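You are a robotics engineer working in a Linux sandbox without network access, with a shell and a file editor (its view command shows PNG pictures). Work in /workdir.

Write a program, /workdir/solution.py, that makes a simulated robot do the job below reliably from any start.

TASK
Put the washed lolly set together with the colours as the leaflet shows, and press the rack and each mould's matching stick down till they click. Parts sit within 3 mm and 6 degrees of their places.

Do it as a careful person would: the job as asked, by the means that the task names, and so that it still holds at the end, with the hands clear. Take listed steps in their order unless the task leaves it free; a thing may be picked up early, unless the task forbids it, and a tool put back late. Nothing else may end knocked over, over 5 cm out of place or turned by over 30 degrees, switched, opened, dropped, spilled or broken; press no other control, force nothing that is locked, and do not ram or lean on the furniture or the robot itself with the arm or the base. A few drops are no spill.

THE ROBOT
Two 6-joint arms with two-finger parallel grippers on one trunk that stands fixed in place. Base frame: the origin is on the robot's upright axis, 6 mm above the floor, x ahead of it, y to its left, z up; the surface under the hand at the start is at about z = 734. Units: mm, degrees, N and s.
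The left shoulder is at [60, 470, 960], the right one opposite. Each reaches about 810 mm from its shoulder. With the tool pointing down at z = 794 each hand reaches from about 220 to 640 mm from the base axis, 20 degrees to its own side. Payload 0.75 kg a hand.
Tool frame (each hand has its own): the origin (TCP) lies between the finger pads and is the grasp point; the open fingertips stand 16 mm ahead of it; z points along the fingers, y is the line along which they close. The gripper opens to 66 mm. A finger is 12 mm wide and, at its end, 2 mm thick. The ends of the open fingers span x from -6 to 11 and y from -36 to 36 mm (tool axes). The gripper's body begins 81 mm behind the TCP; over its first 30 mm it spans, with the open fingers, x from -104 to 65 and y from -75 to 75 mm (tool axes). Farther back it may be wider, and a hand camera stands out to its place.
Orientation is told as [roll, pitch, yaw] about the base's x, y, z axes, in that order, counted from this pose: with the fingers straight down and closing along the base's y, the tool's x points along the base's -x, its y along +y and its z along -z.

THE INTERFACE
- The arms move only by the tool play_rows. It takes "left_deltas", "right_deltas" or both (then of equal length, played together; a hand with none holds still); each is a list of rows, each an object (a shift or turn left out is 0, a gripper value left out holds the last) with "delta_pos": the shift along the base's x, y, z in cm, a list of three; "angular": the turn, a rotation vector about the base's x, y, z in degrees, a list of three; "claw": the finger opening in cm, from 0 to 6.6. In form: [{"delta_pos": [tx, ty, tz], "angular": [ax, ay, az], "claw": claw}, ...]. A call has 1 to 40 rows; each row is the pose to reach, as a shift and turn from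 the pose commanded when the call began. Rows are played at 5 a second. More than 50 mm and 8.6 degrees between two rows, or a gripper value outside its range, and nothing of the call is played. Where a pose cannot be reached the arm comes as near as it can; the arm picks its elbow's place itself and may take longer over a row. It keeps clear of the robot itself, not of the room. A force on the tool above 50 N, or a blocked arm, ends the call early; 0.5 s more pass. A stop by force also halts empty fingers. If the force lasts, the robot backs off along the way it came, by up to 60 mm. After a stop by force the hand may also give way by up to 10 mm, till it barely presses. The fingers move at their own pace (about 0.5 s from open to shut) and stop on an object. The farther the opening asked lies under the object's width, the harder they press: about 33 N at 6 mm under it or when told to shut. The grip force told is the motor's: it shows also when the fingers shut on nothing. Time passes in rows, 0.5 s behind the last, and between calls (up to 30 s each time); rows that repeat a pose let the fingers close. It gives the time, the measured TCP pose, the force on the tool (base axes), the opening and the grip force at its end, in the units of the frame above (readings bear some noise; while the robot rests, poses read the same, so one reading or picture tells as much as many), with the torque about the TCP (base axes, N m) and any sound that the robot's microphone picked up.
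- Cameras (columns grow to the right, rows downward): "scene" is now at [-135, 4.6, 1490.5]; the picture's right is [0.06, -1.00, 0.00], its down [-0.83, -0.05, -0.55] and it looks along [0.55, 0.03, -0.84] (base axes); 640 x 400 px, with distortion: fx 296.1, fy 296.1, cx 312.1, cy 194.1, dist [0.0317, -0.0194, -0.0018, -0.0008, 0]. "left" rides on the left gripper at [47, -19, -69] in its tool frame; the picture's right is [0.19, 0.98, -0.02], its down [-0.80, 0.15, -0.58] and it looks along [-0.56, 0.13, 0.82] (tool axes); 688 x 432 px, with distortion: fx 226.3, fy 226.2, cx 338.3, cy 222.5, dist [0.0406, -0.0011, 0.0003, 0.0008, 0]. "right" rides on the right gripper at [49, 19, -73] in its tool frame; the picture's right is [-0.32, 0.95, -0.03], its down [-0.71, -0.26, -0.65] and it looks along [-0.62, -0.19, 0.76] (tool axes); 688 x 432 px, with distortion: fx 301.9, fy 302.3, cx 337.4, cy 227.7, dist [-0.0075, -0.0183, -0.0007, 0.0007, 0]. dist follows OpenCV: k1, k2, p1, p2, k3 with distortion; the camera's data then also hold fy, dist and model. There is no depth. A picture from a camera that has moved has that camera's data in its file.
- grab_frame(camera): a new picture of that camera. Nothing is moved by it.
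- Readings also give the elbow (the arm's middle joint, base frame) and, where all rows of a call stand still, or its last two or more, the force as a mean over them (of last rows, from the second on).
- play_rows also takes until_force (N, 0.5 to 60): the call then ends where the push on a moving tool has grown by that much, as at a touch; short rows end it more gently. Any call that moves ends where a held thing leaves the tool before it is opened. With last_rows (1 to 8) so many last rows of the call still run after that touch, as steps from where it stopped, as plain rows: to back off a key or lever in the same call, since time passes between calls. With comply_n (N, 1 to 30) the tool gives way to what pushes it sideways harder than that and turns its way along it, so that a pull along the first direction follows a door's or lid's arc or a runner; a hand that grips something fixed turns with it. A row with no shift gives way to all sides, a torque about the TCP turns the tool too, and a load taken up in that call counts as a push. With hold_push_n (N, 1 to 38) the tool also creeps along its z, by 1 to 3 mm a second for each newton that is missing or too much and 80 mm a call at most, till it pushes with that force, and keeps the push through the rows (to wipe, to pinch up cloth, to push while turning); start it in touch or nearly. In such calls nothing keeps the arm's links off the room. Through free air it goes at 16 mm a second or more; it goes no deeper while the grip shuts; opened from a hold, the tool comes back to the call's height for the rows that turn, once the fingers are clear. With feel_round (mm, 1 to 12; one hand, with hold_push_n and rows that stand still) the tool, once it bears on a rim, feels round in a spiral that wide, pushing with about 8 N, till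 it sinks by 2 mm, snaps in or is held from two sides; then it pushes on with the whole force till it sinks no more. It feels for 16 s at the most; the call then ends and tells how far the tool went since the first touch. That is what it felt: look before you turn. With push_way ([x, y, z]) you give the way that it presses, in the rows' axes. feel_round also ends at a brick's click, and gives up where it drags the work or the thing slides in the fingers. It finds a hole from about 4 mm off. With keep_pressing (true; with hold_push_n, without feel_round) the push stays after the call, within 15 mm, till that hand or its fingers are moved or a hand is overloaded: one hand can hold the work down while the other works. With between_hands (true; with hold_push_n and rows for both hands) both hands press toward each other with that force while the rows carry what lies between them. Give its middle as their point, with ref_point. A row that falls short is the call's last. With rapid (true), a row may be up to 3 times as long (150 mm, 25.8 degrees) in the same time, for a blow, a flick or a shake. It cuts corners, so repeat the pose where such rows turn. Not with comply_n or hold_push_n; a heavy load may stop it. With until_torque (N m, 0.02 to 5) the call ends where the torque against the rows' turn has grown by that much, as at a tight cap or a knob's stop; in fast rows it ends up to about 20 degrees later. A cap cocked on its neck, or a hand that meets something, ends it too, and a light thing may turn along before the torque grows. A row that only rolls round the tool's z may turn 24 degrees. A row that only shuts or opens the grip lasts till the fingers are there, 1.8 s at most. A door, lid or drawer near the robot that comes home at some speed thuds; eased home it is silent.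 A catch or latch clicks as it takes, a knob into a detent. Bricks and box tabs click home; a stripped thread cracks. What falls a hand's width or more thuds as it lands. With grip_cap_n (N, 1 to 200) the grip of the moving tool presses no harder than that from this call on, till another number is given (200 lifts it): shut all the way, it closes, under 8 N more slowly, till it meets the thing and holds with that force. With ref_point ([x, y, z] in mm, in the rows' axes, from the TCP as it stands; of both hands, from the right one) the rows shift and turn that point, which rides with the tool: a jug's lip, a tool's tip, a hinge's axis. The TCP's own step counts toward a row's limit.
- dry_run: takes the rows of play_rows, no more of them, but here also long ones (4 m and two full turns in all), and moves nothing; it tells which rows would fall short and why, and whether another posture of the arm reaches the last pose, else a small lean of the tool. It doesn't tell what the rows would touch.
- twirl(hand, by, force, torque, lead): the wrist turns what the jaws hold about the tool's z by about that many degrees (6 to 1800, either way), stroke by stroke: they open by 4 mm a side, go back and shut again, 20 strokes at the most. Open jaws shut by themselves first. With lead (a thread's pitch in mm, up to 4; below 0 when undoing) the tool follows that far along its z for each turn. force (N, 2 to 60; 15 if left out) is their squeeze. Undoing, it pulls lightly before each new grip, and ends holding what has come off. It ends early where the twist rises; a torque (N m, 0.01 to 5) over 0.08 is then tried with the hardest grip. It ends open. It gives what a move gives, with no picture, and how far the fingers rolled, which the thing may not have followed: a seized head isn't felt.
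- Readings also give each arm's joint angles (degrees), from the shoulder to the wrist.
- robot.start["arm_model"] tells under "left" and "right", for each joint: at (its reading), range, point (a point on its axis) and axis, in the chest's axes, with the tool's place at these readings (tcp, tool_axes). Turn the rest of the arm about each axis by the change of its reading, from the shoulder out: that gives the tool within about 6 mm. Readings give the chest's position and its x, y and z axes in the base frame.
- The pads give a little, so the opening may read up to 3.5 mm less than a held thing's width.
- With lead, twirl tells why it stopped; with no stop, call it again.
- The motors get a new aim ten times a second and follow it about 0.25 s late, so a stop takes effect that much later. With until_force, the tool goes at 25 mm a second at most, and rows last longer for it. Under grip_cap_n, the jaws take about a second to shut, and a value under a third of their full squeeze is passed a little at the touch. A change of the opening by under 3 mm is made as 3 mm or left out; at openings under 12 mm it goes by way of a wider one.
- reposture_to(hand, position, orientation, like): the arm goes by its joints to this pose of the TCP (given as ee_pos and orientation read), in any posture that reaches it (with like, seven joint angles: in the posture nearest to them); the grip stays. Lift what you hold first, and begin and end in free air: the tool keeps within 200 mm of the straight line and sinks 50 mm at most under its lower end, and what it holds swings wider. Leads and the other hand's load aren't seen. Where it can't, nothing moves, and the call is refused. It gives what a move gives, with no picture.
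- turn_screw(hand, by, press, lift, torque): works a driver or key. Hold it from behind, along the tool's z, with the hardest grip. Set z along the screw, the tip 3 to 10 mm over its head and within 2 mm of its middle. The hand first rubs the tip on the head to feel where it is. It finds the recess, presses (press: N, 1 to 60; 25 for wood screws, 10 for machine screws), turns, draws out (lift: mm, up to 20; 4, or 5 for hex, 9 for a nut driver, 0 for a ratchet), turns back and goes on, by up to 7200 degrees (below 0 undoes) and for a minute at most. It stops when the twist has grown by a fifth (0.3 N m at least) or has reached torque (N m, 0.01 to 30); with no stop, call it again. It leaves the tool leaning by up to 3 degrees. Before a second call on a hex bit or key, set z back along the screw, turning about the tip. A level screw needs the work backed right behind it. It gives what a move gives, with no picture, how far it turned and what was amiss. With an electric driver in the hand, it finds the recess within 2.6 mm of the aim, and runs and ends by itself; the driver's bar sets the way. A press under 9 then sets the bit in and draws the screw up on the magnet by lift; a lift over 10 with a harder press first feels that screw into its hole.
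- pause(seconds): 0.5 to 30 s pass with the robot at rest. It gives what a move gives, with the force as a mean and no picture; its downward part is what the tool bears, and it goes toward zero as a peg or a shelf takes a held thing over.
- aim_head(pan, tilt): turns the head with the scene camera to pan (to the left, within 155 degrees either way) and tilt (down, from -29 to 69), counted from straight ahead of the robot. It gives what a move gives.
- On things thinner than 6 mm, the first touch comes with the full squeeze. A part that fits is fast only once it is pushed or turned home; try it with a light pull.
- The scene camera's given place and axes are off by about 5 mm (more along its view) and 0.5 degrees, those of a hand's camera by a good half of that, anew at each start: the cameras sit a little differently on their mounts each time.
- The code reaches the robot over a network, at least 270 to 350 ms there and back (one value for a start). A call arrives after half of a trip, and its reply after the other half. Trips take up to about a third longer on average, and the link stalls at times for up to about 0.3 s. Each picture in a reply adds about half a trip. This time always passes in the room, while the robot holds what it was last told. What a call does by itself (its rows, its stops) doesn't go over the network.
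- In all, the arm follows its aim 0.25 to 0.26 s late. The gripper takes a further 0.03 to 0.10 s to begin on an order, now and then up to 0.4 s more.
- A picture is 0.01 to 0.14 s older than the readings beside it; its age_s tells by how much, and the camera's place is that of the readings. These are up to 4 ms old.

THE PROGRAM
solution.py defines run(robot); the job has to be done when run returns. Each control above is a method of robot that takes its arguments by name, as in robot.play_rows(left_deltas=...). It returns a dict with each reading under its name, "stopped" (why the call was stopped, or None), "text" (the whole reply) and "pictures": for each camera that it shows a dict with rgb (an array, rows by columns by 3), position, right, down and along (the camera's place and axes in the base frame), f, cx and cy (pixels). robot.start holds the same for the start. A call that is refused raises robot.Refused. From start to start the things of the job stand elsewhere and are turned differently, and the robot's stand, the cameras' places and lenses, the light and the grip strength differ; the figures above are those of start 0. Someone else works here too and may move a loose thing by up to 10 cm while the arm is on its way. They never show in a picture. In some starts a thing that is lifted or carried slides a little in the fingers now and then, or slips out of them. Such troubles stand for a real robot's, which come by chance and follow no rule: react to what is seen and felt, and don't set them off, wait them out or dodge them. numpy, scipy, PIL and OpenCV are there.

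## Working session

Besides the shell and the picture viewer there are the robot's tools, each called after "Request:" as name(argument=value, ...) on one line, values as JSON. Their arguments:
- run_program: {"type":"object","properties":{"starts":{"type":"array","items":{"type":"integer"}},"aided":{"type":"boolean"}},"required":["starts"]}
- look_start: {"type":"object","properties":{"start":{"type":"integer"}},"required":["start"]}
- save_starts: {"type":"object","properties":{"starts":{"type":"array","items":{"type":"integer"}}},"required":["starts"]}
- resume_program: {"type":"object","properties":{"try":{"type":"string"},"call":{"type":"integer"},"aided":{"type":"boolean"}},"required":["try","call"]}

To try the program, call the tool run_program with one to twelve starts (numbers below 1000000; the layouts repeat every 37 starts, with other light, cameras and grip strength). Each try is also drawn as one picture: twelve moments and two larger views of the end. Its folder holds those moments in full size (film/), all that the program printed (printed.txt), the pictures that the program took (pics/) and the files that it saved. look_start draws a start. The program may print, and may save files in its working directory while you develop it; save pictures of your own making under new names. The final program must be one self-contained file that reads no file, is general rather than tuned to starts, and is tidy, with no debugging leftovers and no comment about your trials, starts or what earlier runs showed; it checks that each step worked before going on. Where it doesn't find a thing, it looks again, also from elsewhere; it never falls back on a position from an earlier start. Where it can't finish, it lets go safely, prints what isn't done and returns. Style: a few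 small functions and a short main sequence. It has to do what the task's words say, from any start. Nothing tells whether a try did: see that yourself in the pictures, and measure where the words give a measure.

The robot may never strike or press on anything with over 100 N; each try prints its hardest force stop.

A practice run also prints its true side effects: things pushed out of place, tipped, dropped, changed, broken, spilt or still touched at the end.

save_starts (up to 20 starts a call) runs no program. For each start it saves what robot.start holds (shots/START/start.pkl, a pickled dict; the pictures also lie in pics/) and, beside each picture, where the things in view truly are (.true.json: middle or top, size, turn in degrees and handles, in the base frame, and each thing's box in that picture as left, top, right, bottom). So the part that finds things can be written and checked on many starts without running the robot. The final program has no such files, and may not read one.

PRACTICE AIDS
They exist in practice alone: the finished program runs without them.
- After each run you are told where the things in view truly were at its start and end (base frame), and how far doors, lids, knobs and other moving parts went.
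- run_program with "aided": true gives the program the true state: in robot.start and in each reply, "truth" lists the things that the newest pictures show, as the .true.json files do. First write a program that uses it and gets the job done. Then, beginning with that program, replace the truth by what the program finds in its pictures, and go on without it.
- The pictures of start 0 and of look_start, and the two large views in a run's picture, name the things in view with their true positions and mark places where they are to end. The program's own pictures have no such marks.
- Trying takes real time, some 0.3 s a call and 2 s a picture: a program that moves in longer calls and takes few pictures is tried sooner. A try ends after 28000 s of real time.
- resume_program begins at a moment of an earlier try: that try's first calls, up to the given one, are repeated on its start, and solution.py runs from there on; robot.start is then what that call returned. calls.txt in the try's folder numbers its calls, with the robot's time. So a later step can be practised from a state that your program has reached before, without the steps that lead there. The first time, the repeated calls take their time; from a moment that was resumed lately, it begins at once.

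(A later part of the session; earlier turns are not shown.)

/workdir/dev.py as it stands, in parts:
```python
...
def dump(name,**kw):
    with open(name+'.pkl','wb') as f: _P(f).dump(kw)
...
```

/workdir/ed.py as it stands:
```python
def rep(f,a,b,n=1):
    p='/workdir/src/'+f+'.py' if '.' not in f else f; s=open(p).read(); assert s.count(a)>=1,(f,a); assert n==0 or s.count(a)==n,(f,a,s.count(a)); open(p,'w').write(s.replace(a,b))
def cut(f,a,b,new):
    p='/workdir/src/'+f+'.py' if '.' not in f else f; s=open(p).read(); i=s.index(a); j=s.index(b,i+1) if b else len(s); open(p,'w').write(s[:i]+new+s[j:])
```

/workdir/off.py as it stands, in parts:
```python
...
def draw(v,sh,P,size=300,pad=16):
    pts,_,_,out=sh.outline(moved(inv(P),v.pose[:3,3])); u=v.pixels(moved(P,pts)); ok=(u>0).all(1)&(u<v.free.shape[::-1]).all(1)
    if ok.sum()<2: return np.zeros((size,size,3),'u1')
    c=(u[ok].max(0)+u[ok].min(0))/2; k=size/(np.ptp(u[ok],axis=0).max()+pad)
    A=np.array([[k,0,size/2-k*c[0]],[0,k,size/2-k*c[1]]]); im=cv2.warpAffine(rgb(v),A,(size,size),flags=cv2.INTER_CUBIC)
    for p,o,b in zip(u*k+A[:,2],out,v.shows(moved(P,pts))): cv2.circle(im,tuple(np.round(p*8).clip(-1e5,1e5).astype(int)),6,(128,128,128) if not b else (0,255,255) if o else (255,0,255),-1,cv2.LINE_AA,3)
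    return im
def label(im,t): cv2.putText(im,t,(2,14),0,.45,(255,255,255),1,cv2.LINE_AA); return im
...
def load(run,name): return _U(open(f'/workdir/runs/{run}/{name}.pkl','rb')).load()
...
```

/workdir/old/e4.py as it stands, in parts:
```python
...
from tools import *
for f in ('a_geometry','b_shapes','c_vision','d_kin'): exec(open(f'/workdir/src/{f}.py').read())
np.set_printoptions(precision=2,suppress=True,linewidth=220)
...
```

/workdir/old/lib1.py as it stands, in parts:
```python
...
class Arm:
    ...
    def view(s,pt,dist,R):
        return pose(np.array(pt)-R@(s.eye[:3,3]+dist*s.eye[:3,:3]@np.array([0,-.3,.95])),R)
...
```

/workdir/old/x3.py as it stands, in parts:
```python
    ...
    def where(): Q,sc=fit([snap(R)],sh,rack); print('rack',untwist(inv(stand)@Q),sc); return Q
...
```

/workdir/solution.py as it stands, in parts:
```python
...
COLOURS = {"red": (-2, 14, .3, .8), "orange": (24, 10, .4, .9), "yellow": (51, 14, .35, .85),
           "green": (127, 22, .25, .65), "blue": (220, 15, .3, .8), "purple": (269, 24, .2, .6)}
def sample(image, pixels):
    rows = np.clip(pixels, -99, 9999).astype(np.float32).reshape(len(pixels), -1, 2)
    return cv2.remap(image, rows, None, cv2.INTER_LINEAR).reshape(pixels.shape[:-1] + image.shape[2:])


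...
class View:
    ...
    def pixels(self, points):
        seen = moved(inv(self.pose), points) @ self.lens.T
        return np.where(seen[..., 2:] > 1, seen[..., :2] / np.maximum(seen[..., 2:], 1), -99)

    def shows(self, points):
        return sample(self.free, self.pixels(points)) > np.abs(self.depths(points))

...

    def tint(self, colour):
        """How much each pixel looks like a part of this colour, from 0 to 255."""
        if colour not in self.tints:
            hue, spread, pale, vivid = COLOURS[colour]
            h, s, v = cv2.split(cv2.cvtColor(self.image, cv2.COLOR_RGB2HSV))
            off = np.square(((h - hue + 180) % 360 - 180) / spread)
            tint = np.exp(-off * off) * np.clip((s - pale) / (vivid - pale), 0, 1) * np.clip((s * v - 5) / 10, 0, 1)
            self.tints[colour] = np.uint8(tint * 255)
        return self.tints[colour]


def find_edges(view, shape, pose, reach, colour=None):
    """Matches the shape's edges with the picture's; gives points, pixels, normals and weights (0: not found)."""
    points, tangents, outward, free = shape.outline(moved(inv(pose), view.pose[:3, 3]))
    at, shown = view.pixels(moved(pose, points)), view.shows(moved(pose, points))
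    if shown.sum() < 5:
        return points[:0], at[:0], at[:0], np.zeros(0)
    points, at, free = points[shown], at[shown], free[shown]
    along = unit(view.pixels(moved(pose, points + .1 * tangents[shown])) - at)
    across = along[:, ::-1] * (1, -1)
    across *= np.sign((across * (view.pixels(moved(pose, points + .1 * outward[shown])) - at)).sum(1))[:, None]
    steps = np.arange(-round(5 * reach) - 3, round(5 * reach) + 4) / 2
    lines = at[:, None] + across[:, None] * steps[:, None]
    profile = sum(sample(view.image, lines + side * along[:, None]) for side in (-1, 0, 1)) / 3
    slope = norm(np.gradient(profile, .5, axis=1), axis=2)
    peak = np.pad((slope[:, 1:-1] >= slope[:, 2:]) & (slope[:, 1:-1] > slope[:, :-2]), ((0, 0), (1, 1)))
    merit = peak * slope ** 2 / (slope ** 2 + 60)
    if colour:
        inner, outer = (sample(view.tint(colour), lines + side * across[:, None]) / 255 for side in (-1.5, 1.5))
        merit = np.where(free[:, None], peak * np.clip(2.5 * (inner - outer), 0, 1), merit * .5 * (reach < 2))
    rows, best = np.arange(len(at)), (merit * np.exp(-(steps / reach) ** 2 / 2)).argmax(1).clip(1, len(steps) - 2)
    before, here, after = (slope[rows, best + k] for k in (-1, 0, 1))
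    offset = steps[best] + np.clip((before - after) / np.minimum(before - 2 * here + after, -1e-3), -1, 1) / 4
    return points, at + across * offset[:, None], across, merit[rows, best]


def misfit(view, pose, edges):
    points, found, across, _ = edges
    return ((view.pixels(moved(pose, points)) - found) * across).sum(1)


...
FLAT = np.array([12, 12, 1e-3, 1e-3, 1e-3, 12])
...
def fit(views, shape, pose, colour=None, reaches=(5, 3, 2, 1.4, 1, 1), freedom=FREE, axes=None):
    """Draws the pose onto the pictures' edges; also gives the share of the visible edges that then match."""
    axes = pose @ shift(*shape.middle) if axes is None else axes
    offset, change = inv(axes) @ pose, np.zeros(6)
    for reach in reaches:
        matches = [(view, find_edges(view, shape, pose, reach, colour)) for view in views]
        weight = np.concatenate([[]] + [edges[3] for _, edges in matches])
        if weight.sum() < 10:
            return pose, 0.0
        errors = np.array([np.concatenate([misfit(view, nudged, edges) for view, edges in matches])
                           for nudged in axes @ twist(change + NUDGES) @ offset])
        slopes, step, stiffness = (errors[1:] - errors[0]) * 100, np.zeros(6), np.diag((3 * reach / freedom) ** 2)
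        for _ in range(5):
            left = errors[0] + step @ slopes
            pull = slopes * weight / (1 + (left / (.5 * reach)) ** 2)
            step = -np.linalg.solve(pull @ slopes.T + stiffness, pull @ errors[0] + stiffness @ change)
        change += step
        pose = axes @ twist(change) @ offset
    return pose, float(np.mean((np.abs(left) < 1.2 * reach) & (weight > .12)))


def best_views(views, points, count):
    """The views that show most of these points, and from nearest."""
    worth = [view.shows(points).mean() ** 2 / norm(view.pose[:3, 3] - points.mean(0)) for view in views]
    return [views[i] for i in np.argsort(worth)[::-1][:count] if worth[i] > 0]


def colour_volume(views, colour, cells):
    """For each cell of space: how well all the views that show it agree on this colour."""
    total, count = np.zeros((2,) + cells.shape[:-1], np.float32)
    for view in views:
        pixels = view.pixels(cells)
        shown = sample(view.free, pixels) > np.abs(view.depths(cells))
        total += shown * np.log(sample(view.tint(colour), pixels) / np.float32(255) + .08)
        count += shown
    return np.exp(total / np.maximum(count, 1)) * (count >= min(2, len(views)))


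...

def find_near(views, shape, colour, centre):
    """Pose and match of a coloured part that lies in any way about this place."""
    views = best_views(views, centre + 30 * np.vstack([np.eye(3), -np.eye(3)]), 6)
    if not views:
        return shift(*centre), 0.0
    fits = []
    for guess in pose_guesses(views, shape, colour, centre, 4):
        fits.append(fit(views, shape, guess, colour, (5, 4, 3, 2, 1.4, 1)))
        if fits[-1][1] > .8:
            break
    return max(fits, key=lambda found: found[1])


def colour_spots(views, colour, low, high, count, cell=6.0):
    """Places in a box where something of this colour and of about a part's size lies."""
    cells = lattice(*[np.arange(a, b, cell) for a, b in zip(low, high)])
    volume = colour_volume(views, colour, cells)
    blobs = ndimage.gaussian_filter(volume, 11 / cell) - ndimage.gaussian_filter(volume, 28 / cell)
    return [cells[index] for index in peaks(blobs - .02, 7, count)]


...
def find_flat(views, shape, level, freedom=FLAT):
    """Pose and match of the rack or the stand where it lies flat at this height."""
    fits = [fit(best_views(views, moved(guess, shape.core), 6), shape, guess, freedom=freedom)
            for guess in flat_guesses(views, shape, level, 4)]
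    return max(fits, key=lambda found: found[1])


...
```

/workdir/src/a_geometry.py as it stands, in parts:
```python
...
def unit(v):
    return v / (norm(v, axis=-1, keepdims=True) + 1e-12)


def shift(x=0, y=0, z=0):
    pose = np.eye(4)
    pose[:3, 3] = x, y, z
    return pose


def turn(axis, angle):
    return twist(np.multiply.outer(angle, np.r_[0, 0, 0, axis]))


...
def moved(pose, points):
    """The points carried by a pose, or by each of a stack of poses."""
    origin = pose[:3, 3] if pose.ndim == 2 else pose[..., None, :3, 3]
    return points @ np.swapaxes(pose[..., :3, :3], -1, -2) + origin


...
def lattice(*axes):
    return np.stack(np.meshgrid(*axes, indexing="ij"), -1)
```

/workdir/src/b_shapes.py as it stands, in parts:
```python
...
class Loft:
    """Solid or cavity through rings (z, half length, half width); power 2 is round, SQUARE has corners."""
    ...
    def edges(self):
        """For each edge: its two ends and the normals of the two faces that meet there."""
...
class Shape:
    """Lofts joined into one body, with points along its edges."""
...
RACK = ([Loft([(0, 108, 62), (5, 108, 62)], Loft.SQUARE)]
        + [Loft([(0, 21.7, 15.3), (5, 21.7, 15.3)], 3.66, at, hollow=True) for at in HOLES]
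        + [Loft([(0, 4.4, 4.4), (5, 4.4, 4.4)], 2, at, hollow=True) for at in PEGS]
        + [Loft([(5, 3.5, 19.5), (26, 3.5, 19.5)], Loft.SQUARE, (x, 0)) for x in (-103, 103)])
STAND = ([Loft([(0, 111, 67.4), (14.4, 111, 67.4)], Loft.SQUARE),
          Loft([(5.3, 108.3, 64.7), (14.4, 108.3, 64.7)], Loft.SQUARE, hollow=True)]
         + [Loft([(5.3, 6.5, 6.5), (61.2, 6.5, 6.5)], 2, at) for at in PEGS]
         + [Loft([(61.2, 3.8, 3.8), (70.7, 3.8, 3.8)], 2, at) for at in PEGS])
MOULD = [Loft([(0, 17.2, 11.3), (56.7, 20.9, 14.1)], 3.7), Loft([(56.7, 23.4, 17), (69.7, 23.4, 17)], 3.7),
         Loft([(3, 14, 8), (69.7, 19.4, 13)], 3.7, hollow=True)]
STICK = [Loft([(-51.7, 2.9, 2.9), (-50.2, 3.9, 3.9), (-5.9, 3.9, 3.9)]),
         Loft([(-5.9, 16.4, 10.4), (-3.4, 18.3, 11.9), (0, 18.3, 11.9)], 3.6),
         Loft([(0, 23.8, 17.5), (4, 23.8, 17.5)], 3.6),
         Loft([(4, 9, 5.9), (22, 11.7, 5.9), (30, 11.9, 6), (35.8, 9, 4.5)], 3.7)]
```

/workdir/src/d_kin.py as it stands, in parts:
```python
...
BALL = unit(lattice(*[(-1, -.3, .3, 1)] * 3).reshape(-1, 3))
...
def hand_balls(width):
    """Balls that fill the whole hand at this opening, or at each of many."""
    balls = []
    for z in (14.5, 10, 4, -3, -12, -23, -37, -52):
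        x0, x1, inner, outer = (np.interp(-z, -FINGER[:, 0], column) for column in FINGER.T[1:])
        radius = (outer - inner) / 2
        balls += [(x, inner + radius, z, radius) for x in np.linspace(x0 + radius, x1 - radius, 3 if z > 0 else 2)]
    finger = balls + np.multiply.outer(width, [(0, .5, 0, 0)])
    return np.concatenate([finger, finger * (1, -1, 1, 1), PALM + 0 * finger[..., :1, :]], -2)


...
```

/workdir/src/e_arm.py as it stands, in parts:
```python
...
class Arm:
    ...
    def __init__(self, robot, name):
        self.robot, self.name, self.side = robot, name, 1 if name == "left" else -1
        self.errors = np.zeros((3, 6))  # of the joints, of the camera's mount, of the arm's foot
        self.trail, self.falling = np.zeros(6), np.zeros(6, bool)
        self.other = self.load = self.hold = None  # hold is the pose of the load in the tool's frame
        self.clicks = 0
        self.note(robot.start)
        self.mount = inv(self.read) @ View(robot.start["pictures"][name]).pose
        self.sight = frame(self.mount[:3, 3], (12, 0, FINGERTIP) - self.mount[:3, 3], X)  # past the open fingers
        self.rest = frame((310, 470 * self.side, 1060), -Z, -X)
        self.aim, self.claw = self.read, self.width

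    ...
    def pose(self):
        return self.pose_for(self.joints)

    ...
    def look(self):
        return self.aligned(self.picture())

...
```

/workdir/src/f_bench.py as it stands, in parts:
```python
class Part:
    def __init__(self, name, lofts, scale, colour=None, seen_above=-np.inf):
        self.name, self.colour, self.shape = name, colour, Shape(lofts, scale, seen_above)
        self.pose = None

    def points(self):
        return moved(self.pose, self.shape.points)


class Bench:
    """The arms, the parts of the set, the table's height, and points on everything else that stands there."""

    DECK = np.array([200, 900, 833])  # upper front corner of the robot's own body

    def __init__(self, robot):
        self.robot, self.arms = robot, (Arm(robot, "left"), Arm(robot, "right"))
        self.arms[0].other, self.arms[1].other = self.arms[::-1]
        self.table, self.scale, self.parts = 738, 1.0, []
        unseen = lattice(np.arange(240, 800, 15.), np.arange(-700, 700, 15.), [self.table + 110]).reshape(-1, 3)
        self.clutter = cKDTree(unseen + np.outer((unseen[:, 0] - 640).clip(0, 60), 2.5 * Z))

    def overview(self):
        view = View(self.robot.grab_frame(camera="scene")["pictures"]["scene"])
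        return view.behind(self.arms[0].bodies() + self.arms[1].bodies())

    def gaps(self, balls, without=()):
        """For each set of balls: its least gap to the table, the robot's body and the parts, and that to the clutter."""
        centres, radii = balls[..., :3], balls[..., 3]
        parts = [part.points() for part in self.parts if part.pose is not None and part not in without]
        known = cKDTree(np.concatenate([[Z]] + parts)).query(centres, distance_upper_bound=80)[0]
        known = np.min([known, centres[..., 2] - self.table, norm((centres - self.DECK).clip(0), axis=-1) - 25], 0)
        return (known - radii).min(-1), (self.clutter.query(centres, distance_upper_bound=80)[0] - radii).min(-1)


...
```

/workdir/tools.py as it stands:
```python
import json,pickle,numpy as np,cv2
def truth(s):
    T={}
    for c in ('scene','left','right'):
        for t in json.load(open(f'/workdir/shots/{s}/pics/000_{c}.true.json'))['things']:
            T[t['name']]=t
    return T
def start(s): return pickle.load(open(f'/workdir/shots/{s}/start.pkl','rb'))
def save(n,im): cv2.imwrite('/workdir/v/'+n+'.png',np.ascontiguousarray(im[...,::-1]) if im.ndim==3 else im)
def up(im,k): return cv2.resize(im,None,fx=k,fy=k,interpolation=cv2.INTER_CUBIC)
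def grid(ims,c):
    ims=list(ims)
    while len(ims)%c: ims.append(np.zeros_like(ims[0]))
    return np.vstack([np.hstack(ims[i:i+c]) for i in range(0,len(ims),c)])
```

View /workdir/v/p.png

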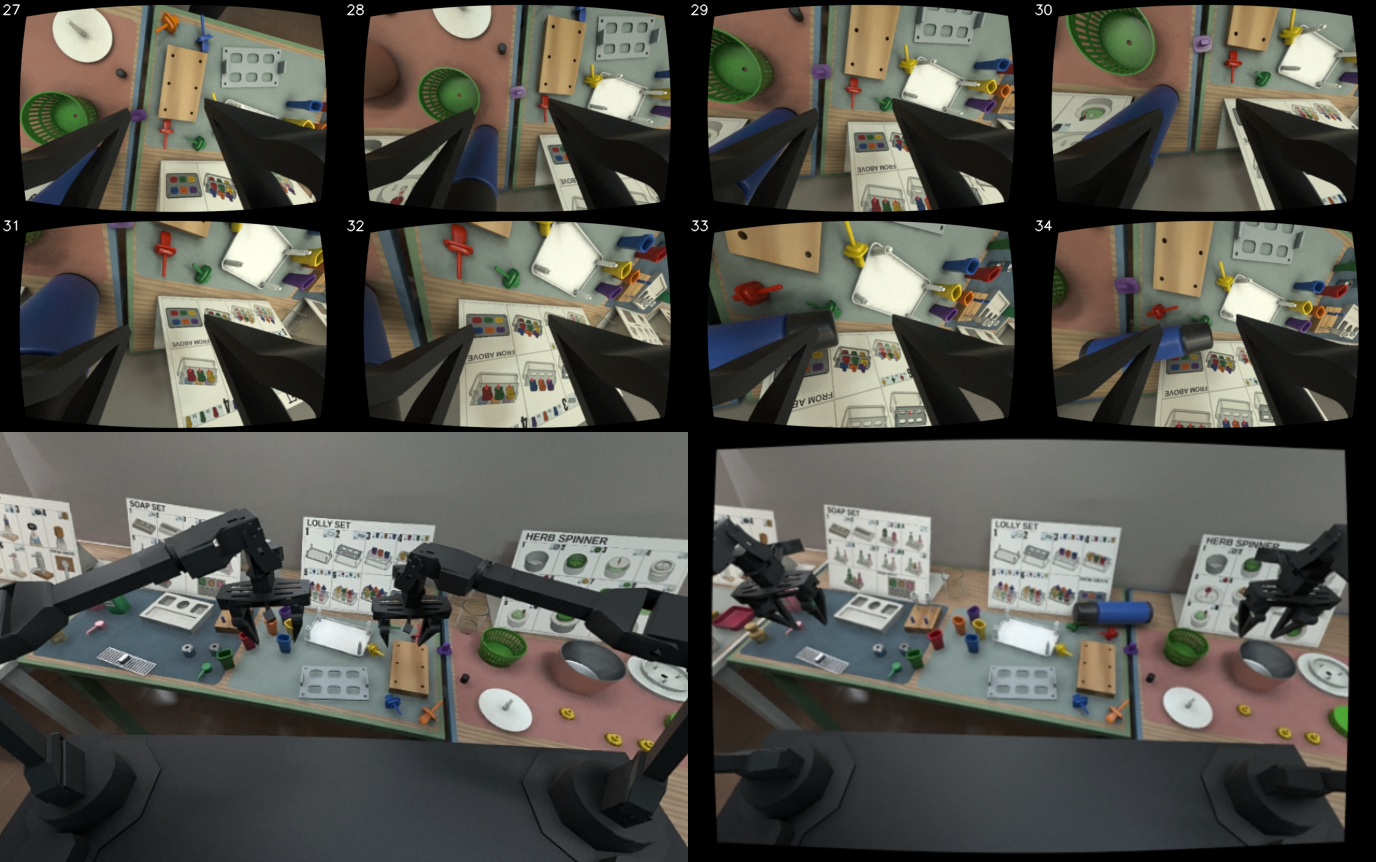

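```bash
cd /workdir; python - <<'E'
from ed import *
rep('e_arm','self.aim, self.claw = self.read, self.width','self.aim, self.claw = self.read, 66')
cut('f_bench','        unseen = ','    def overview','''        unseen = lattice(np.arange(240, 700, 15), np.arange(-700, 700, 15), np.arange(110, 320, 15)).reshape(-1, 3)
        x, y, z = unseen.T  # until it has looked, the robot reckons with low things in front and tall ones behind
        self.clutter = cKDTree(unseen[(z < 120) | (x > 620 - .2 * np.abs(y))] + self.table * Z)

''')
cut('f_bench','class Part:','class Bench','''class Part:
    def __init__(self, kind, colour=None, pose=None):
        self.kind, self.shape, self.colour, self.pose = kind, kind.shape, colour, pose
        self.name = f"{colour} {kind.name}" if colour else kind.name

    def points(self):
        return moved(self.pose, self.shape.points)

    def middle(self):
        return moved(self.pose, self.shape.middle)


''')
E
cat > t2.py <<'E'
from off import *
RUNS=sorted(os.path.basename(os.path.dirname(f)) for f in glob.glob('runs/02[01]*/look.pkl'))
def upright(views,shape,colour,spot,table):
    views=best_views(views,spot+30*BALL,5)
    fits=[fit(views,shape,shift(*spot[:2],table)@turn(Z,a),colour,(5,3),FLAT*3) for a in (0,60,120)]
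    return fit(views,shape,max(fits,key=lambda f:f[1])[0],colour,(2,1.4,1,1),FLAT)
if __name__=='__main__':
  for run in RUNS[int(sys.argv[1])::2]:
    d=load(run,'look'); b=d['bench']; V=d['views']; s=int(run.split('start')[1]); T=truth(s); t=time.time()
    rack,m1=find_flat(V,Shape(RACK,b.scale,4),b.table); st,m2=find_flat(V,Shape(STAND,b.scale,4),b.table)
    off=(rack[:2,3]-T['lolly rack']['centre'][:2])
    out=f"{run} rack {m1:.2f} stand {m2:.2f} {st[:2,3]-off-T['lolly stand']['centre'][:2]} {time.time()-t:.0f}s\n"
    M,S=Shape(MOULD,b.scale),Shape(STICK,b.scale); res={}
    for c in COLOURS:
        spots=colour_spots(V,c,(200,-600,b.table-10),(800,600,b.table+100),6); o=[]
        for k,p in enumerate(spots):
            who=[n for n in('mould','stick') if f'{c} lolly {n}' in T and norm(p[:2]-off-T[f'{c} lolly {n}']['centre'][:2])<35]
            a=upright(V,M,c,p,b.table); e=find_near(V,S,c,p); res[c,k]=(p,a,e,who)
            o.append(f"{who[0][0] if who else '-'}{100*a[1]:.0f}/{100*e[1]:.0f}")
        out+=f' {c[0]}:'+' '.join(o)
    print(out,f'{time.time()-t:.0f}s',flush=True); pickle.dump((rack,st,res),open(f'runs/{run}/res.pkl','wb'))
E
export OMP_NUM_THREADS=1 OPENBLAS_NUM_THREADS=1; (python t2.py 0 > a.txt 2>&1 & python t2.py 1 > b.txt 2>&1; wait); cat a.txt b.txt
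```

```text
020_start0 rack 0.98 stand 0.89 [-0.32  0.78] 3s
 r:m84/47 s36/88 -0/16 -22/33 -7/11 -0/27 o:m82/42 s30/88 -24/34 -0/35 -30/39 -0/0 y:m86/56 s24/89 -33/38 -33/44 -23/32 -31/33 g:m79/57 -20/29 -32/39 -13/22 -17/23 -27/33 b:m69/45 s23/84 -16/11 -14/12 -33/35 -10/21 p:m83/50 s27/78 -25/34 -33/35 -33/36 -0/0 31s
021_start1 rack 0.99 stand 0.90 [-0.22 -0.54] 2s
 r:m86/46 s34/90 -28/36 -33/37 -27/35 -0/0 o:m80/44 s23/85 -25/34 -12/27 -30/32 -0/0 y:m84/43 s25/84 -26/32 -34/38 -30/38 -0/0 g:m90/44 -7/18 s30/81 -20/28 -20/25 -24/26 b:m81/42 m81/28 s20/93 -27/38 -38/37 -31/35 p:m80/50 s26/78 -27/35 -37/40 -26/31 -0/11 35s
021_start21 rack 0.99 stand 0.90 [-0.01  1.21] 3s
 r:s29/91 m78/40 -30/37 -29/35 -35/41 -13/13 o:m76/49 s35/87 -33/40 -36/35 -0/19 -30/32 y:s38/87 m74/45 -23/51 -22/45 -30/40 -31/35 g:s29/84 m43/37 -24/32 -35/42 -28/30 -34/51 b:s37/91 m85/47 -28/38 -11/23 -14/20 -18/22 p:s30/39 m78/50 -39/37 -30/31 -29/43 -0/0 34s
021_start27 rack 0.98 stand 0.85 [-0.12  0.61] 2s
 r:m88/46 s25/69 -19/27 -29/29 -27/30 -0/0 o:m85/49 s27/77 -22/24 -25/32 -0/0 -13/12 y:m82/38 s20/78 -16/26 -33/33 -30/38 -0/0 g:m40/36 s20/72 -22/31 -30/40 -22/27 -0/26 b:m92/43 s24/84 -26/29 -0/26 -32/30 -0/3 p:m83/52 s26/84 -21/24 -34/34 -29/31 -0/0 31s
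021_start34 rack 0.98 stand 0.89 [-1.15 -1.28] 2s
 r:m87/47 s25/87 -26/32 -42/49 -32/39 -0/16 o:s26/86 m88/47 -0/29 -18/33 -5/8 -8/12 y:m84/59 s28/91 -26/33 -32/39 -41/47 -13/22 g:-22/36 m64/47 s31/81 -18/29 -4/23 -28/32 b:s24/82 m86/44 -26/32 -41/43 -31/38 -0/0 p:s35/85 m85/59 -22/33 -31/39 -38/39 -0/0 31s
021_start36 rack 0.98 stand 0.82 [-0.67 -1.98] 2s
 r:m88/55 s26/65 -31/47 -0/32 -31/34 -15/28 o:m81/63 s35/91 -28/34 -13/15 -8/10 -34/44 y:m80/53 s23/86 -18/40 -14/27 -37/43 -23/38 g:m74/43 s27/39 -15/25 -36/38 -23/29 -19/21 b:m85/44 -15/17 s25/87 -13/18 -11/22 -0/17 p:m70/52 s26/80 -28/34 -0/38 -0/0 -33/45 33s
020_start13 rack 0.98 stand 0.88 [-0.3  -0.59] 2s
 r:m88/45 s22/81 -0/3 -19/36 -28/43 -28/39 o:m91/43 s27/90 -8/20 -10/10 -13/12 -16/22 y:s29/91 m84/43 -19/32 -35/45 -25/34 -37/24 g:m20/35 s15/92 -16/24 -6/14 -8/19 -9/16 b:m38/41 s25/74 -19/34 -0/0 -0/0 -0/0 p:m56/38 s31/68 -0/11 -0/0 -0/0 -0/0 29s
021_start19 rack 0.98 stand 0.88 [0.1  0.42] 2s
 r:m89/52 s25/86 -26/36 -31/32 -34/36 -0/7 o:m89/46 s23/85 -8/12 -9/12 -8/18 -5/17 y:s32/86 m85/50 -23/43 -25/23 -20/32 -23/25 g:m82/46 s32/83 -16/31 -28/38 -24/25 -19/36 b:m74/42 s32/90 -26/29 -0/0 -0/8 -0/12 p:m58/53 s23/83 -20/33 -0/21 33s
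021_start22 rack 0.98 stand 0.82 [-0.93  0.79] 2s
 r:m91/52 s28/94 -22/32 -30/29 -27/34 -28/31 o:m86/44 s20/86 -8/13 -8/14 -28/34 -10/17 y:s25/87 m84/47 -22/35 -37/43 -30/27 -0/14 g:m34/27 s27/85 -14/26 -22/30 -36/34 -30/29 b:m43/36 s23/87 -22/33 -24/32 -27/25 p:s24/86 m64/40 -19/32 -24/38 -0/0 -24/23 33s
021_start30 rack 0.99 stand 0.90 [ 0.32 -0.23] 2s
 r:m80/53 s31/87 -21/30 -25/44 -29/41 -0/0 o:m91/48 s25/85 -29/35 -32/42 -35/44 -0/14 y:m87/52 s33/89 -37/62 -17/52 -23/42 -32/47 g:m87/43 s24/91 -37/39 -11/24 -34/42 -36/42 b:m87/61 s24/84 -26/32 -12/15 -31/41 -14/16 p:m43/47 s27/79 -30/34 -0/0 -0/36 -0/0 30s
021_start35 rack 0.97 stand 0.85 [ 0.62 -0.51] 2s
 r:s25/90 m86/47 -30/35 -31/31 -30/27 -9/11 o:m71/45 s26/79 -8/22 -26/39 -9/18 -11/11 y:m83/42 s26/90 -24/34 -20/39 -42/41 -17/27 g:m27/25 -7/22 s27/38 -16/36 -14/22 -7/23 b:m85/54 s32/89 -26/36 -13/20 -25/42 -0/17 p:s32/85 m81/51 -20/35 -27/37 -32/34 -0/0 33s
021_start4 rack 0.99 stand 0.93 [ 1.42 -1.47] 3s
 r:m78/59 s30/80 -0/31 -24/35 -33/48 -33/43 o:m81/38 s28/93 -13/25 -8/18 -12/16 -16/18 y:m70/47 s21/92 -25/29 -24/36 -21/29 -21/36 g:m82/44 s21/57 -18/26 -19/29 -30/45 -33/38 b:m80/42 s25/88 -14/17 -32/38 -8/10 -29/37 p:m77/54 s28/88 -22/40 -32/43 -36/41 33s
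```

```bash
cd /workdir && cat > t3.py <<'E'
from off import *
ims=[]
for run,c,k,kind in [('020_start13','green',0,1),('020_start13','blue',0,1),('021_start22','green',0,1),('021_start22','blue',0,1),('021_start35','green',0,1),('021_start35','green',2,2),('021_start30','purple',0,1),('021_start21','purple',0,2),('021_start27','green',0,1),('021_start4','green',1,2),('021_start27','red',1,2),('021_start30','yellow',2,2)]:
    d=load(run,'look'); b=d['bench']; r=pickle.load(open(f'runs/{run}/res.pkl','rb'))[2][c,k]; sh=Shape([0,MOULD,STICK][kind],b.scale)
    for v in best_views(d['views'],r[0]+30*BALL,4):
        h=cv2.cvtColor(sample(v.image,v.pixels(r[0]+8*BALL))[None],cv2.COLOR_RGB2HSV)[0]; h=np.median(h,0)
        ims.append(label(draw(v,sh,r[kind][0],170),f'{run[9:]} {h[0]:.0f} {h[1]:.2f} {h[2]:.0f}'))
save('p',grid(ims,8))
E
python t3.py
```

```text
(no output)
```

View /workdir/v/p.png

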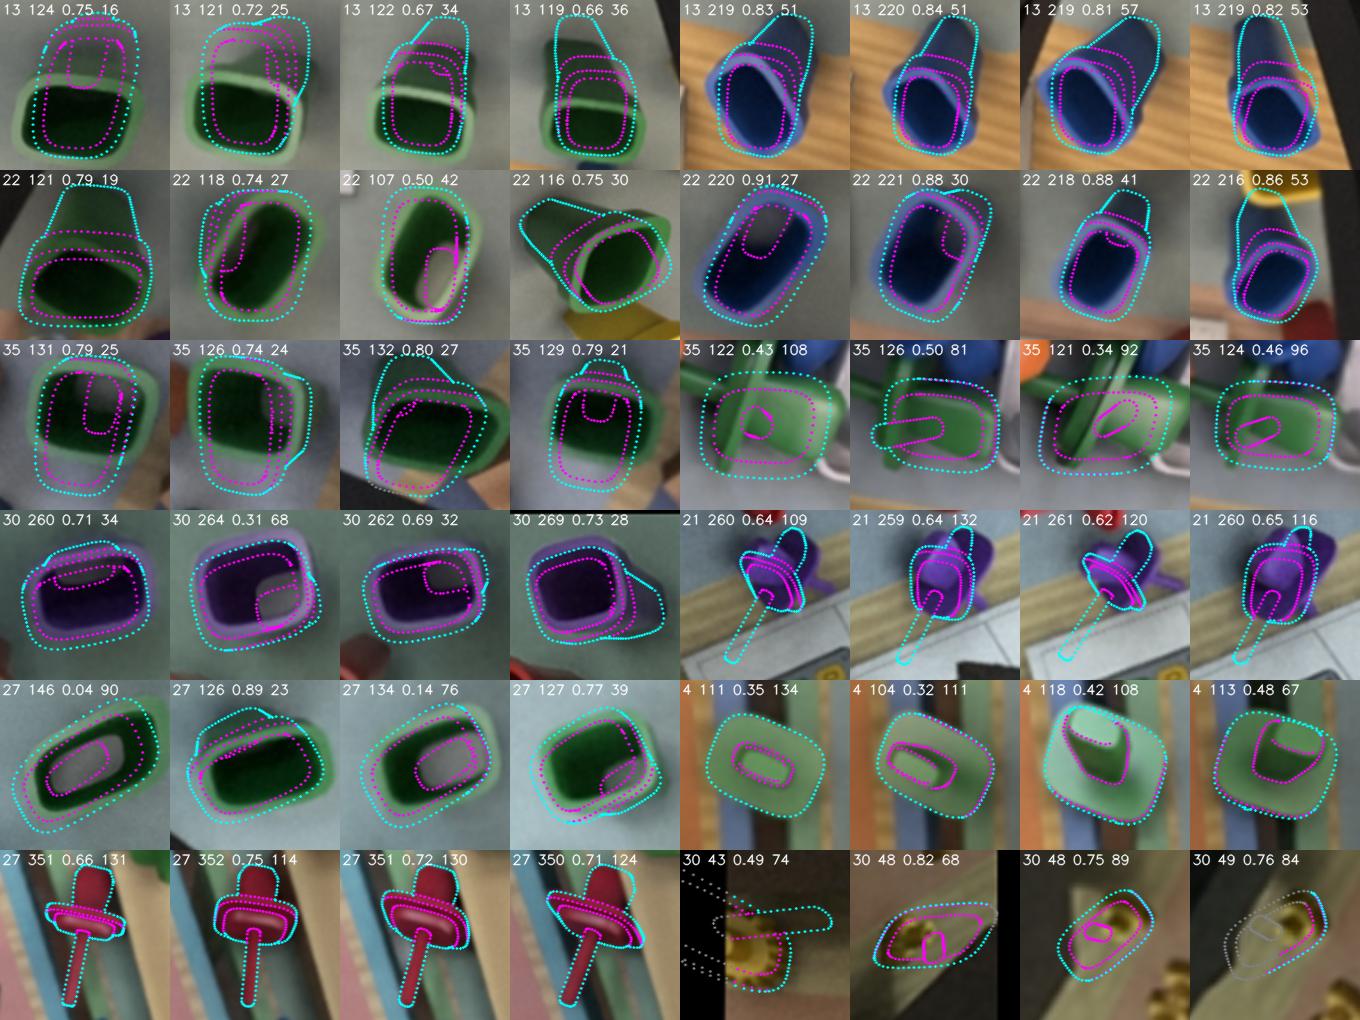

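```bash
cd /workdir && python - <<'E'
from ed import *
cut('c_vision','    def tint(','def find_edges','''    def tint(self, colour):
        """Saturation of each pixel, in percent, as far as it has this colour's hue."""
        if colour not in self.tints:
            hue, spread = COLOURS[colour][:2]
            h, s, v = cv2.split(cv2.cvtColor(self.image, cv2.COLOR_RGB2HSV))
            off = np.square(((h - hue + 180) % 360 - 180) / spread)
            self.tints[colour] = np.uint8(100 * s * np.exp(-off * off) * np.clip((s * v - 4) / 8, 0, 1))
        return self.tints[colour]

    def likeness(self, colour, pixels):
        """How much these pixels look like a part of this colour, from 0 to 1."""
        pale, vivid = COLOURS[colour][2:]
        return np.clip((sample(self.tint(colour), pixels) / np.float32(100) - pale) / (vivid - pale), 0, 1)


P=dict(a=5,b=.3,c=.5,d=.3,e=.7,div=.8)
''')
cut('c_vision','        inner, outer = ','    rows, best','''        inner, outer = (sample(view.tint(colour), lines + side * across[:, None]) / 100 for side in (-1.5, 1.5))
        merit = merit * (np.maximum(inner, outer * ~free[:, None]) > P['e'] * COLOURS[colour][2])
        merit *= np.where(free[:, None], np.clip(P['a'] * (inner - outer), P['b']*(reach<2), 1), P['c'] if reach < 2 else P['d'])
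''')
rep('c_vision','np.log(sample(view.tint(colour), pixels) / np.float32(255) + .08)','np.log(view.likeness(colour, pixels) + .08)')
cut('c_vision','def best_views','def colour_volume','''def best_views(views, points, count):
    """The views that show most of these points, from nearest and from different sides."""
    rays = np.array([view.pose[:3, 3] for view in views]) - points.mean(0)
    worth, chosen = np.array([view.shows(points).mean() ** 2 for view in views]) / norm(rays, axis=1), []
    while len(chosen) < count and worth.max() > 0:
        best = worth.argmax()
        chosen.append(views[best])
        worth *= 1 - P['div'] * np.exp(-(norm(unit(rays) - unit(rays[best]), axis=1) / .4) ** 2)
        worth[best] = 0
    return chosen


''')
rep('b_shapes','Loft([(3, 14, 8)','Loft([(0, 14, 8)')
E
cat > t4.py <<'E'
from t2 import *
import t2
def upright(views,shape,colour,spot,table):
    views=best_views(views,spot+30*BALL,6)
    fits=[fit(views,shape,shift(*spot[:2],table)@turn(Z,a),colour,(5,4,3,1.9),FLAT*3) for a in (0,45,90,135)]
    return fit(views,shape,max(fits,key=lambda f:f[1])[0],colour,(2,1.4,1,1),FLAT)
VAR=eval(sys.argv[2]); P0=dict(P); R={}
for run in RUNS[int(sys.argv[1])::2]:
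    d=load(run,'look'); b=d['bench']; V=d['views']; M,S=Shape(MOULD,b.scale),Shape(STICK,b.scale)
    for (c,k),(p,_,_,who) in pickle.load(open(f'runs/{run}/res.pkl','rb'))[2].items():
        if k>2 or (run,c,k)==('021_start1','blue',1): continue
        for i,v in enumerate(VAR):
            P.update(P0); P.update(v); R[i,run[9:],c,k]=((who or '-')[0][0],upright(V,M,c,p,b.table)[1],find_near(V,S,c,p)[1])
pickle.dump(R,open(f'R{sys.argv[1]}.pkl','wb'))
E
cat > t5.py <<'E'
import pickle,numpy as np
R={**pickle.load(open('R0.pkl','rb')),**pickle.load(open('R1.pkl','rb'))}
for i in sorted({k[0] for k in R}):
    for w,j in (('m',1),('s',2)):
        t=sorted((round(100*v[j]),k[1]+k[2][0]) for k,v in R.items() if k[0]==i and v[0]==w); f=sorted(round(100*v[j]) for k,v in R.items() if k[0]==i and v[0]!=w)
        print(i,w,' '.join(f'{b}:{a}' for a,b in t[:8]),'med',t[len(t)//2][0],'false',f[-5:])
E
export OMP_NUM_THREADS=1 OPENBLAS_NUM_THREADS=1; V="[{},dict(d=0),dict(d=.5,b=0),dict(a=3,d=.15),dict(div=.5)]"; (python t4.py 0 "$V" & python t4.py 1 "$V"; wait); python t5.py
```

```text
0 m 22g:61 19p:62 35g:63 22p:65 13g:66 30p:66 13b:68 36p:70 med 85 false [31, 32, 34, 35, 50]
0 s 13p:32 36r:36 35g:48 27g:60 36g:62 27b:63 4g:64 1b:66 med 82 false [55, 55, 56, 56, 58]
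1 m 22g:61 19p:62 35g:63 22p:65 13g:66 30p:66 13b:67 13p:71 med 85 false [32, 34, 35, 41, 52]
1 s 13p:31 36r:40 35g:47 27g:60 27b:62 36g:63 4g:64 1b:66 med 82 false [53, 53, 57, 57, 62]
2 m 22g:61 19p:63 35g:63 13g:65 22p:65 30p:66 13b:67 13p:70 med 84 false [28, 31, 31, 33, 45]
2 s 36r:31 13p:33 35g:48 27g:59 27b:63 36g:63 4g:63 1b:66 med 81 false [54, 55, 55, 56, 57]
3 m 22g:61 19p:62 35g:64 13g:65 22p:66 30p:66 13b:67 0g:71 med 85 false [31, 32, 33, 35, 52]
3 s 13p:31 36r:39 35g:48 27g:59 36g:61 27b:63 4g:65 1b:66 med 82 false [55, 57, 57, 58, 63]
4 m 22g:58 13g:62 19p:62 35g:63 22p:65 30p:66 13b:68 27p:69 med 85 false [31, 32, 34, 35, 50]
4 s 36r:34 13p:39 35g:48 4g:59 27g:64 27r:68 34g:68 27y:69 med 83 false [54, 55, 56, 56, 56]
```

```bash
cd /workdir && cat > t3.py <<'E'
from off import *
ims=[]
for run,c,k in [('020_start13','purple',1),('021_start35','green',2),('021_start27','green',1),('021_start27','blue',1),('021_start1','blue',2)]:
    d=load(run,'look'); b=d['bench']; r=pickle.load(open(f'runs/{run}/res.pkl','rb'))[2][c,k]; sh=Shape(STICK,b.scale); Q,m=find_near(d['views'],sh,c,r[0])
    for v in best_views(d['views'],r[0]+30*np.vstack([np.eye(3),-np.eye(3)]),6):
        ims.append(label(draw(v,sh,Q,220),f'{run[9:]} {norm(v.pose[:3,3]-r[0]):.0f} {m:.2f}'))
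save('p',grid(ims,6))
E
python t3.py; cat old/e9.py | head -30
```

```text
from e8 import *
def shapefit(make,p,items,reaches=(2,1.5,1,1),prior=3.):
    p=np.array(p,float)
    for reach in reaches:
        H=np.eye(len(p))*prior; g=np.zeros(len(p)); rs=[]; sh1=Shape(make(p)); dP=[]
        for e in np.eye(len(p)):
            for h in (1e-3,-1e-3):
                Q=Shape(make(p+e*h)).points
                if Q.shape==sh1.points.shape: dP.append((Q-sh1.points)/h); break
        dP=np.array(dP); tree=cKDTree(sh1.points); SH={}
        for it in items:
            V,P,c,k=it; sh=SH.setdefault(k,Shape(make(p),k)); it[1]=P=fit(V,sh,P,c,(reach,reach))[0]; R=[];J=[];K=[]
            for v in V:
                e=find_edges(v,sh,P,reach,c)
                if len(e[0])==0: continue
                i=tree.query(e[0]/k)[1]; r=misfit(v,P,e); w=np.sqrt(e[3]/(1+(r/(reach*.5))**2)); rs.append(abs(r[e[3]>.1]))
                J.append(np.array([(misfit(v,P@n,e)-r)*100*w for n in NUDGES[1:]]).T)
                K.append(np.array([(misfit(v,P,(e[0]+d[i]*k*.01,)+e[1:])-r)*100*w for d in dP]).T); R.append(r*w)
            R,J,K=map(np.concatenate,(R,J,K)); K-=J@np.linalg.lstsq(J,K)[0]; H+=K.T@K; g+=K.T@R
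        p-=np.linalg.solve(H,g)
    print(p,np.median(np.concatenate(rs)).round(3),'\nsd',.4*np.sqrt(np.diag(inv(H)))); return p
if __name__=='__main__':
    D={}
    for s in (0,13,35,10):
        V,x=loadcal(f'006_start{s}'); V=[v for v in V if v.tag in('rack','survey')]
        for v in V: darkblind(v)
        D[s]=V+(load4()[0] if s==0 else []),1+x[4]/100,x
    items=lambda kind:[[best_views(D[s][0],moved(P,np.array([[0,0,0],[0,0,30.]])),8),P,c,D[s][1]] for s,c,kd,P in pickle.load(open('parts.pkl','rb')) if kd==kind]
    mk=lambda p:[Loft([(0,p[0],p[1]),(p[2],p[3],p[4])],p[5]),Loft([(p[2],p[6],p[7]),(p[8],p[6],p[7])],p[5]),Loft([(3,14,8),(p[8],p[9],p[10])],p[5],hollow=True)]
    shapefit(mk,[17,11,56,21,14.6,3.5,22.8,16.3,70,18.5,12.3],items('mould'))
```

View /workdir/v/p.png

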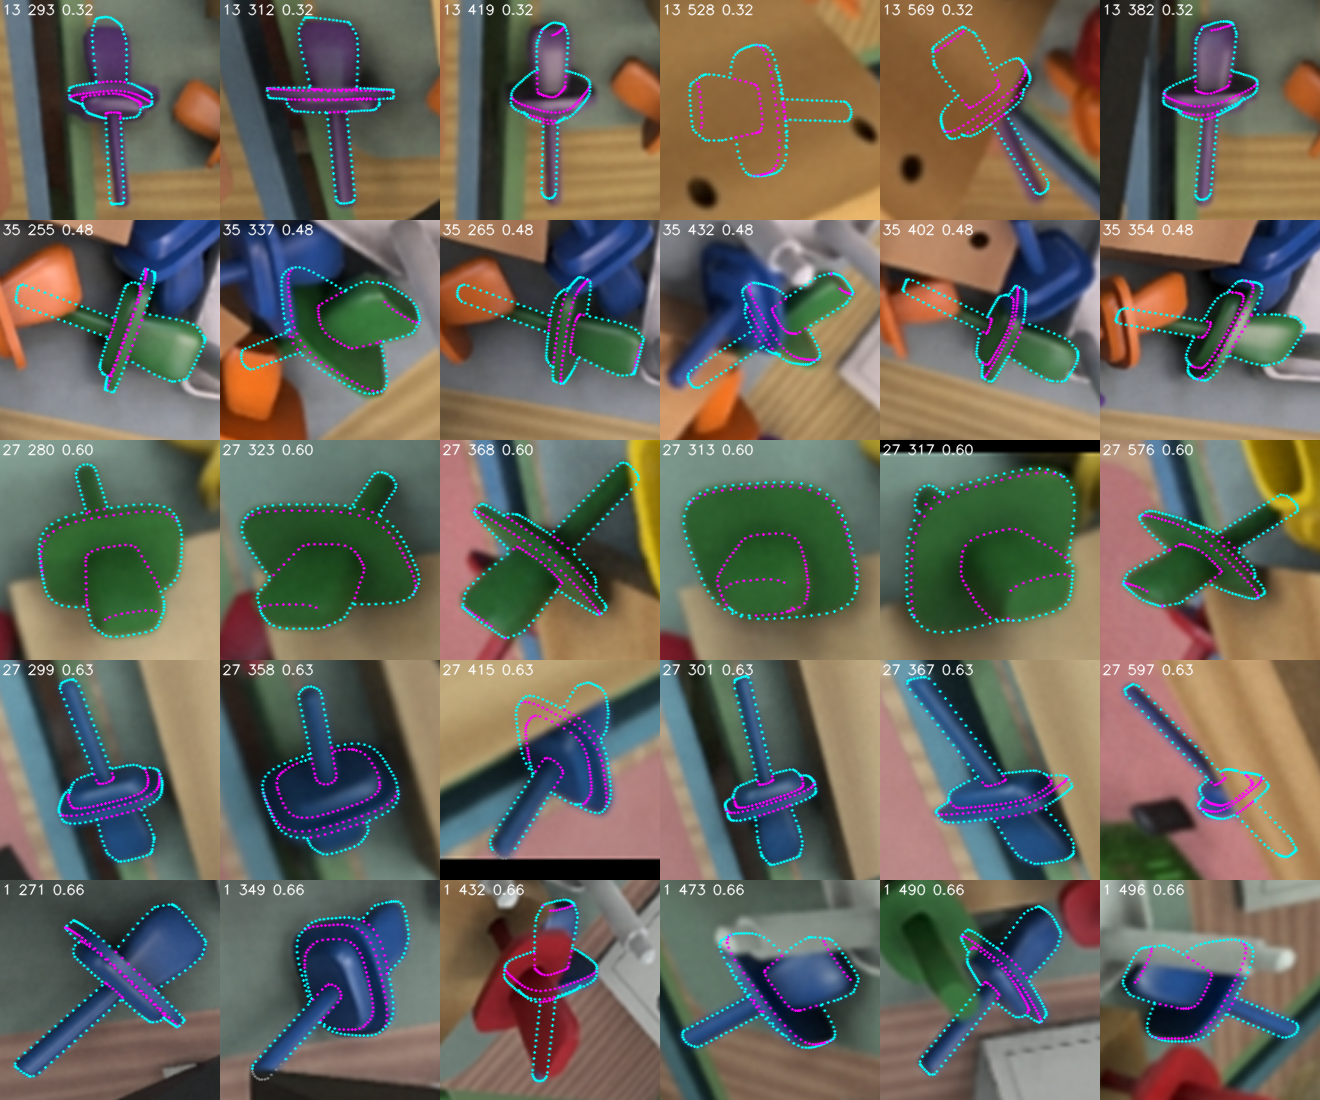

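```bash
cd /workdir && python - <<'E'
from ed import *
cut('c_vision','def best_views','    while len(chosen)','''def best_views(views, points, count, colour=None):
    """The views that show most of these points, and of the colour at them, from nearest and from different sides."""
    rays, chosen = np.array([view.pose[:3, 3] for view in views]) - points.mean(0), []
    worth = np.array([view.shows(points).mean() ** 2 for view in views]) / norm(rays, axis=1) ** P['pw']
    if colour:
        worth *= [np.mean(view.likeness(colour, view.pixels(points)) > .1) for view in views]
''')
rep('c_vision',"div=.8)","div=.8,pw=1.5,w=.3)")
rep('c_vision',"best_views(views, centre + 30 * np.vstack([np.eye(3), -np.eye(3)]), 6)","best_views(views, centre + NEARBY, 6, colour)")
rep('c_vision',"def find_near","NEARBY = lattice(*[np.arange(-16, 17, 8)] * 3).reshape(-1, 3)\n\n\ndef find_near")
rep('c_vision',"return points[:0], at[:0], at[:0], np.zeros(0)","return points[:0], at[:0], at[:0], np.zeros(0), np.zeros(0)")
rep('c_vision',"across, merit[rows, best]","across, merit[rows, best], np.where(free | (not colour), 1, P['w'])")
rep('c_vision',"points, found, across, _ = edges","points, found, across = edges[:3]")
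rep('c_vision',"weight = np.concatenate([[]] + [edges[3] for _, edges in matches])","weight, due = np.hstack([[[], []]] + [edges[3:] for _, edges in matches])")
rep('c_vision',"float(np.mean((np.abs(left) < 1.2 * reach) & (weight > .12)))","np.average((np.abs(left) < 1.2 * reach) & (weight > .12), weights=due)")
rep('t4.py',"spot+30*BALL,6","spot+NEARBY,6,colour")
E
cat > t3.py <<'E'
from t2 import *
H={c:[] for c in COLOURS}
for run in RUNS:
    d=load(run,'look'); b=d['bench']; V=d['views']; S=[Shape(MOULD,b.scale),Shape(STICK,b.scale)]
    for (c,k),(p,a,e,who) in pickle.load(open(f'runs/{run}/res.pkl','rb'))[2].items():
        for sh,(Q,m) in zip(S,(a,e)):
            if m>.67:
                for W in (V[:24],V[24:],[d['scene']]):
                    pts=moved(Q,sh.core*.8); W=best_views(W,pts,3)
                    if not W: continue
                    h=np.concatenate([cv2.cvtColor(sample(v.image,v.pixels(pts))[None],cv2.COLOR_RGB2HSV)[0] for v in W]); o=(h[:,0]-COLOURS[c][0]+180)%360-180; ok=(abs(o)<45)&(h[:,1]>.3)
                    if ok.mean()>.6: H[c].append([np.median(o[ok])+COLOURS[c][0],np.median(h[ok,1])])
for c in H: print(c,np.percentile(H[c],[0,5,50,95,100],axis=0).T.ravel())
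E
python t3.py
```

```text
red [-8.99 -3.93  2.27  8.44 11.6   0.4   0.61  0.71  0.81  0.87]
orange [17.72 19.54 23.05 29.53 36.27  0.53  0.59  0.75  0.89  0.93]
yellow [41.44 42.51 48.64 55.54 64.68  0.55  0.64  0.74  0.88  0.92]
green [111.41 113.27 121.83 131.71 137.     0.4    0.44   0.52   0.61   0.64]
blue [212.52 212.77 218.79 222.19 225.8    0.44   0.56   0.65   0.76   0.81]
purple [249.24 254.12 265.89 275.88 276.85   0.34   0.41   0.49   0.6    0.63]
```

```bash
cd /workdir && python - <<'E'
from ed import *
rep('t3.py',"    for (c,k)","""    rack=pickle.load(open(f'runs/{run}/res.pkl','rb'))[0]; pts=moved(rack,lattice(np.arange(-80,81,10),[-54,-6,6,54],[5]).reshape(-1,3)*b.scale); gs=[]
    for W in (V[:24],V[24:],[d['scene']]):
        g=np.median(np.concatenate([sample(v.image,v.pixels(pts))[v.shows(pts)] for v in W]),0); gs.append(g/g.mean())
        for v in W: v.image*=np.float32(g.mean()/g)
    print(run,np.ravel(gs))
    for (c,k)""")
E
python t3.py
```

```text
020_start0 [0.91 0.99 1.1  0.96 1.03 1.01 0.93 1.05 1.02]
020_start13 [1.04 0.99 0.97 1.03 1.03 0.95 1.   1.02 0.98]
021_start1 [0.93 1.03 1.04 0.94 1.01 1.05 0.91 1.05 1.04]
021_start19 [1.   1.05 0.96 1.01 1.03 0.97 0.99 0.97 1.05]
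021_start21 [0.93 1.01 1.07 0.89 1.01 1.1  0.9  1.02 1.08]
021_start22 [1.01 0.99 0.99 1.   0.99 1.01 0.98 1.04 0.98]
021_start27 [0.92 0.99 1.09 0.92 1.04 1.04 0.94 1.02 1.04]
021_start30 [0.92 1.06 1.02 0.96 1.06 0.99 1.   1.06 0.94]
021_start34 [0.97 1.   1.03 0.98 1.02 1.01 1.01 0.98 1.01]
021_start35 [0.96 0.97 1.07 1.   0.97 1.04 0.96 1.01 1.03]
021_start36 [0.96 1.01 1.03 0.99 1.04 0.97 0.93 1.02 1.05]
021_start4 [0.97 1.02 1.01 1.   0.99 1.01 0.97 1.02 1.01]
red [-7.38 -3.16  3.01  7.27  9.46  0.44  0.62  0.72  0.82  0.86]
orange [15.5  18.75 22.05 26.37 33.73  0.52  0.59  0.76  0.89  0.94]
yellow [37.74 41.36 45.4  49.4  53.28  0.54  0.66  0.76  0.88  0.93]
green [111.5  112.13 119.81 125.35 130.89   0.4    0.43   0.49   0.6    0.62]
blue [214.41 215.22 219.52 223.89 228.51   0.4    0.53   0.63   0.72   0.77]
purple [259.62 265.44 271.27 276.41 276.86   0.34   0.39   0.48   0.59   0.61]
```

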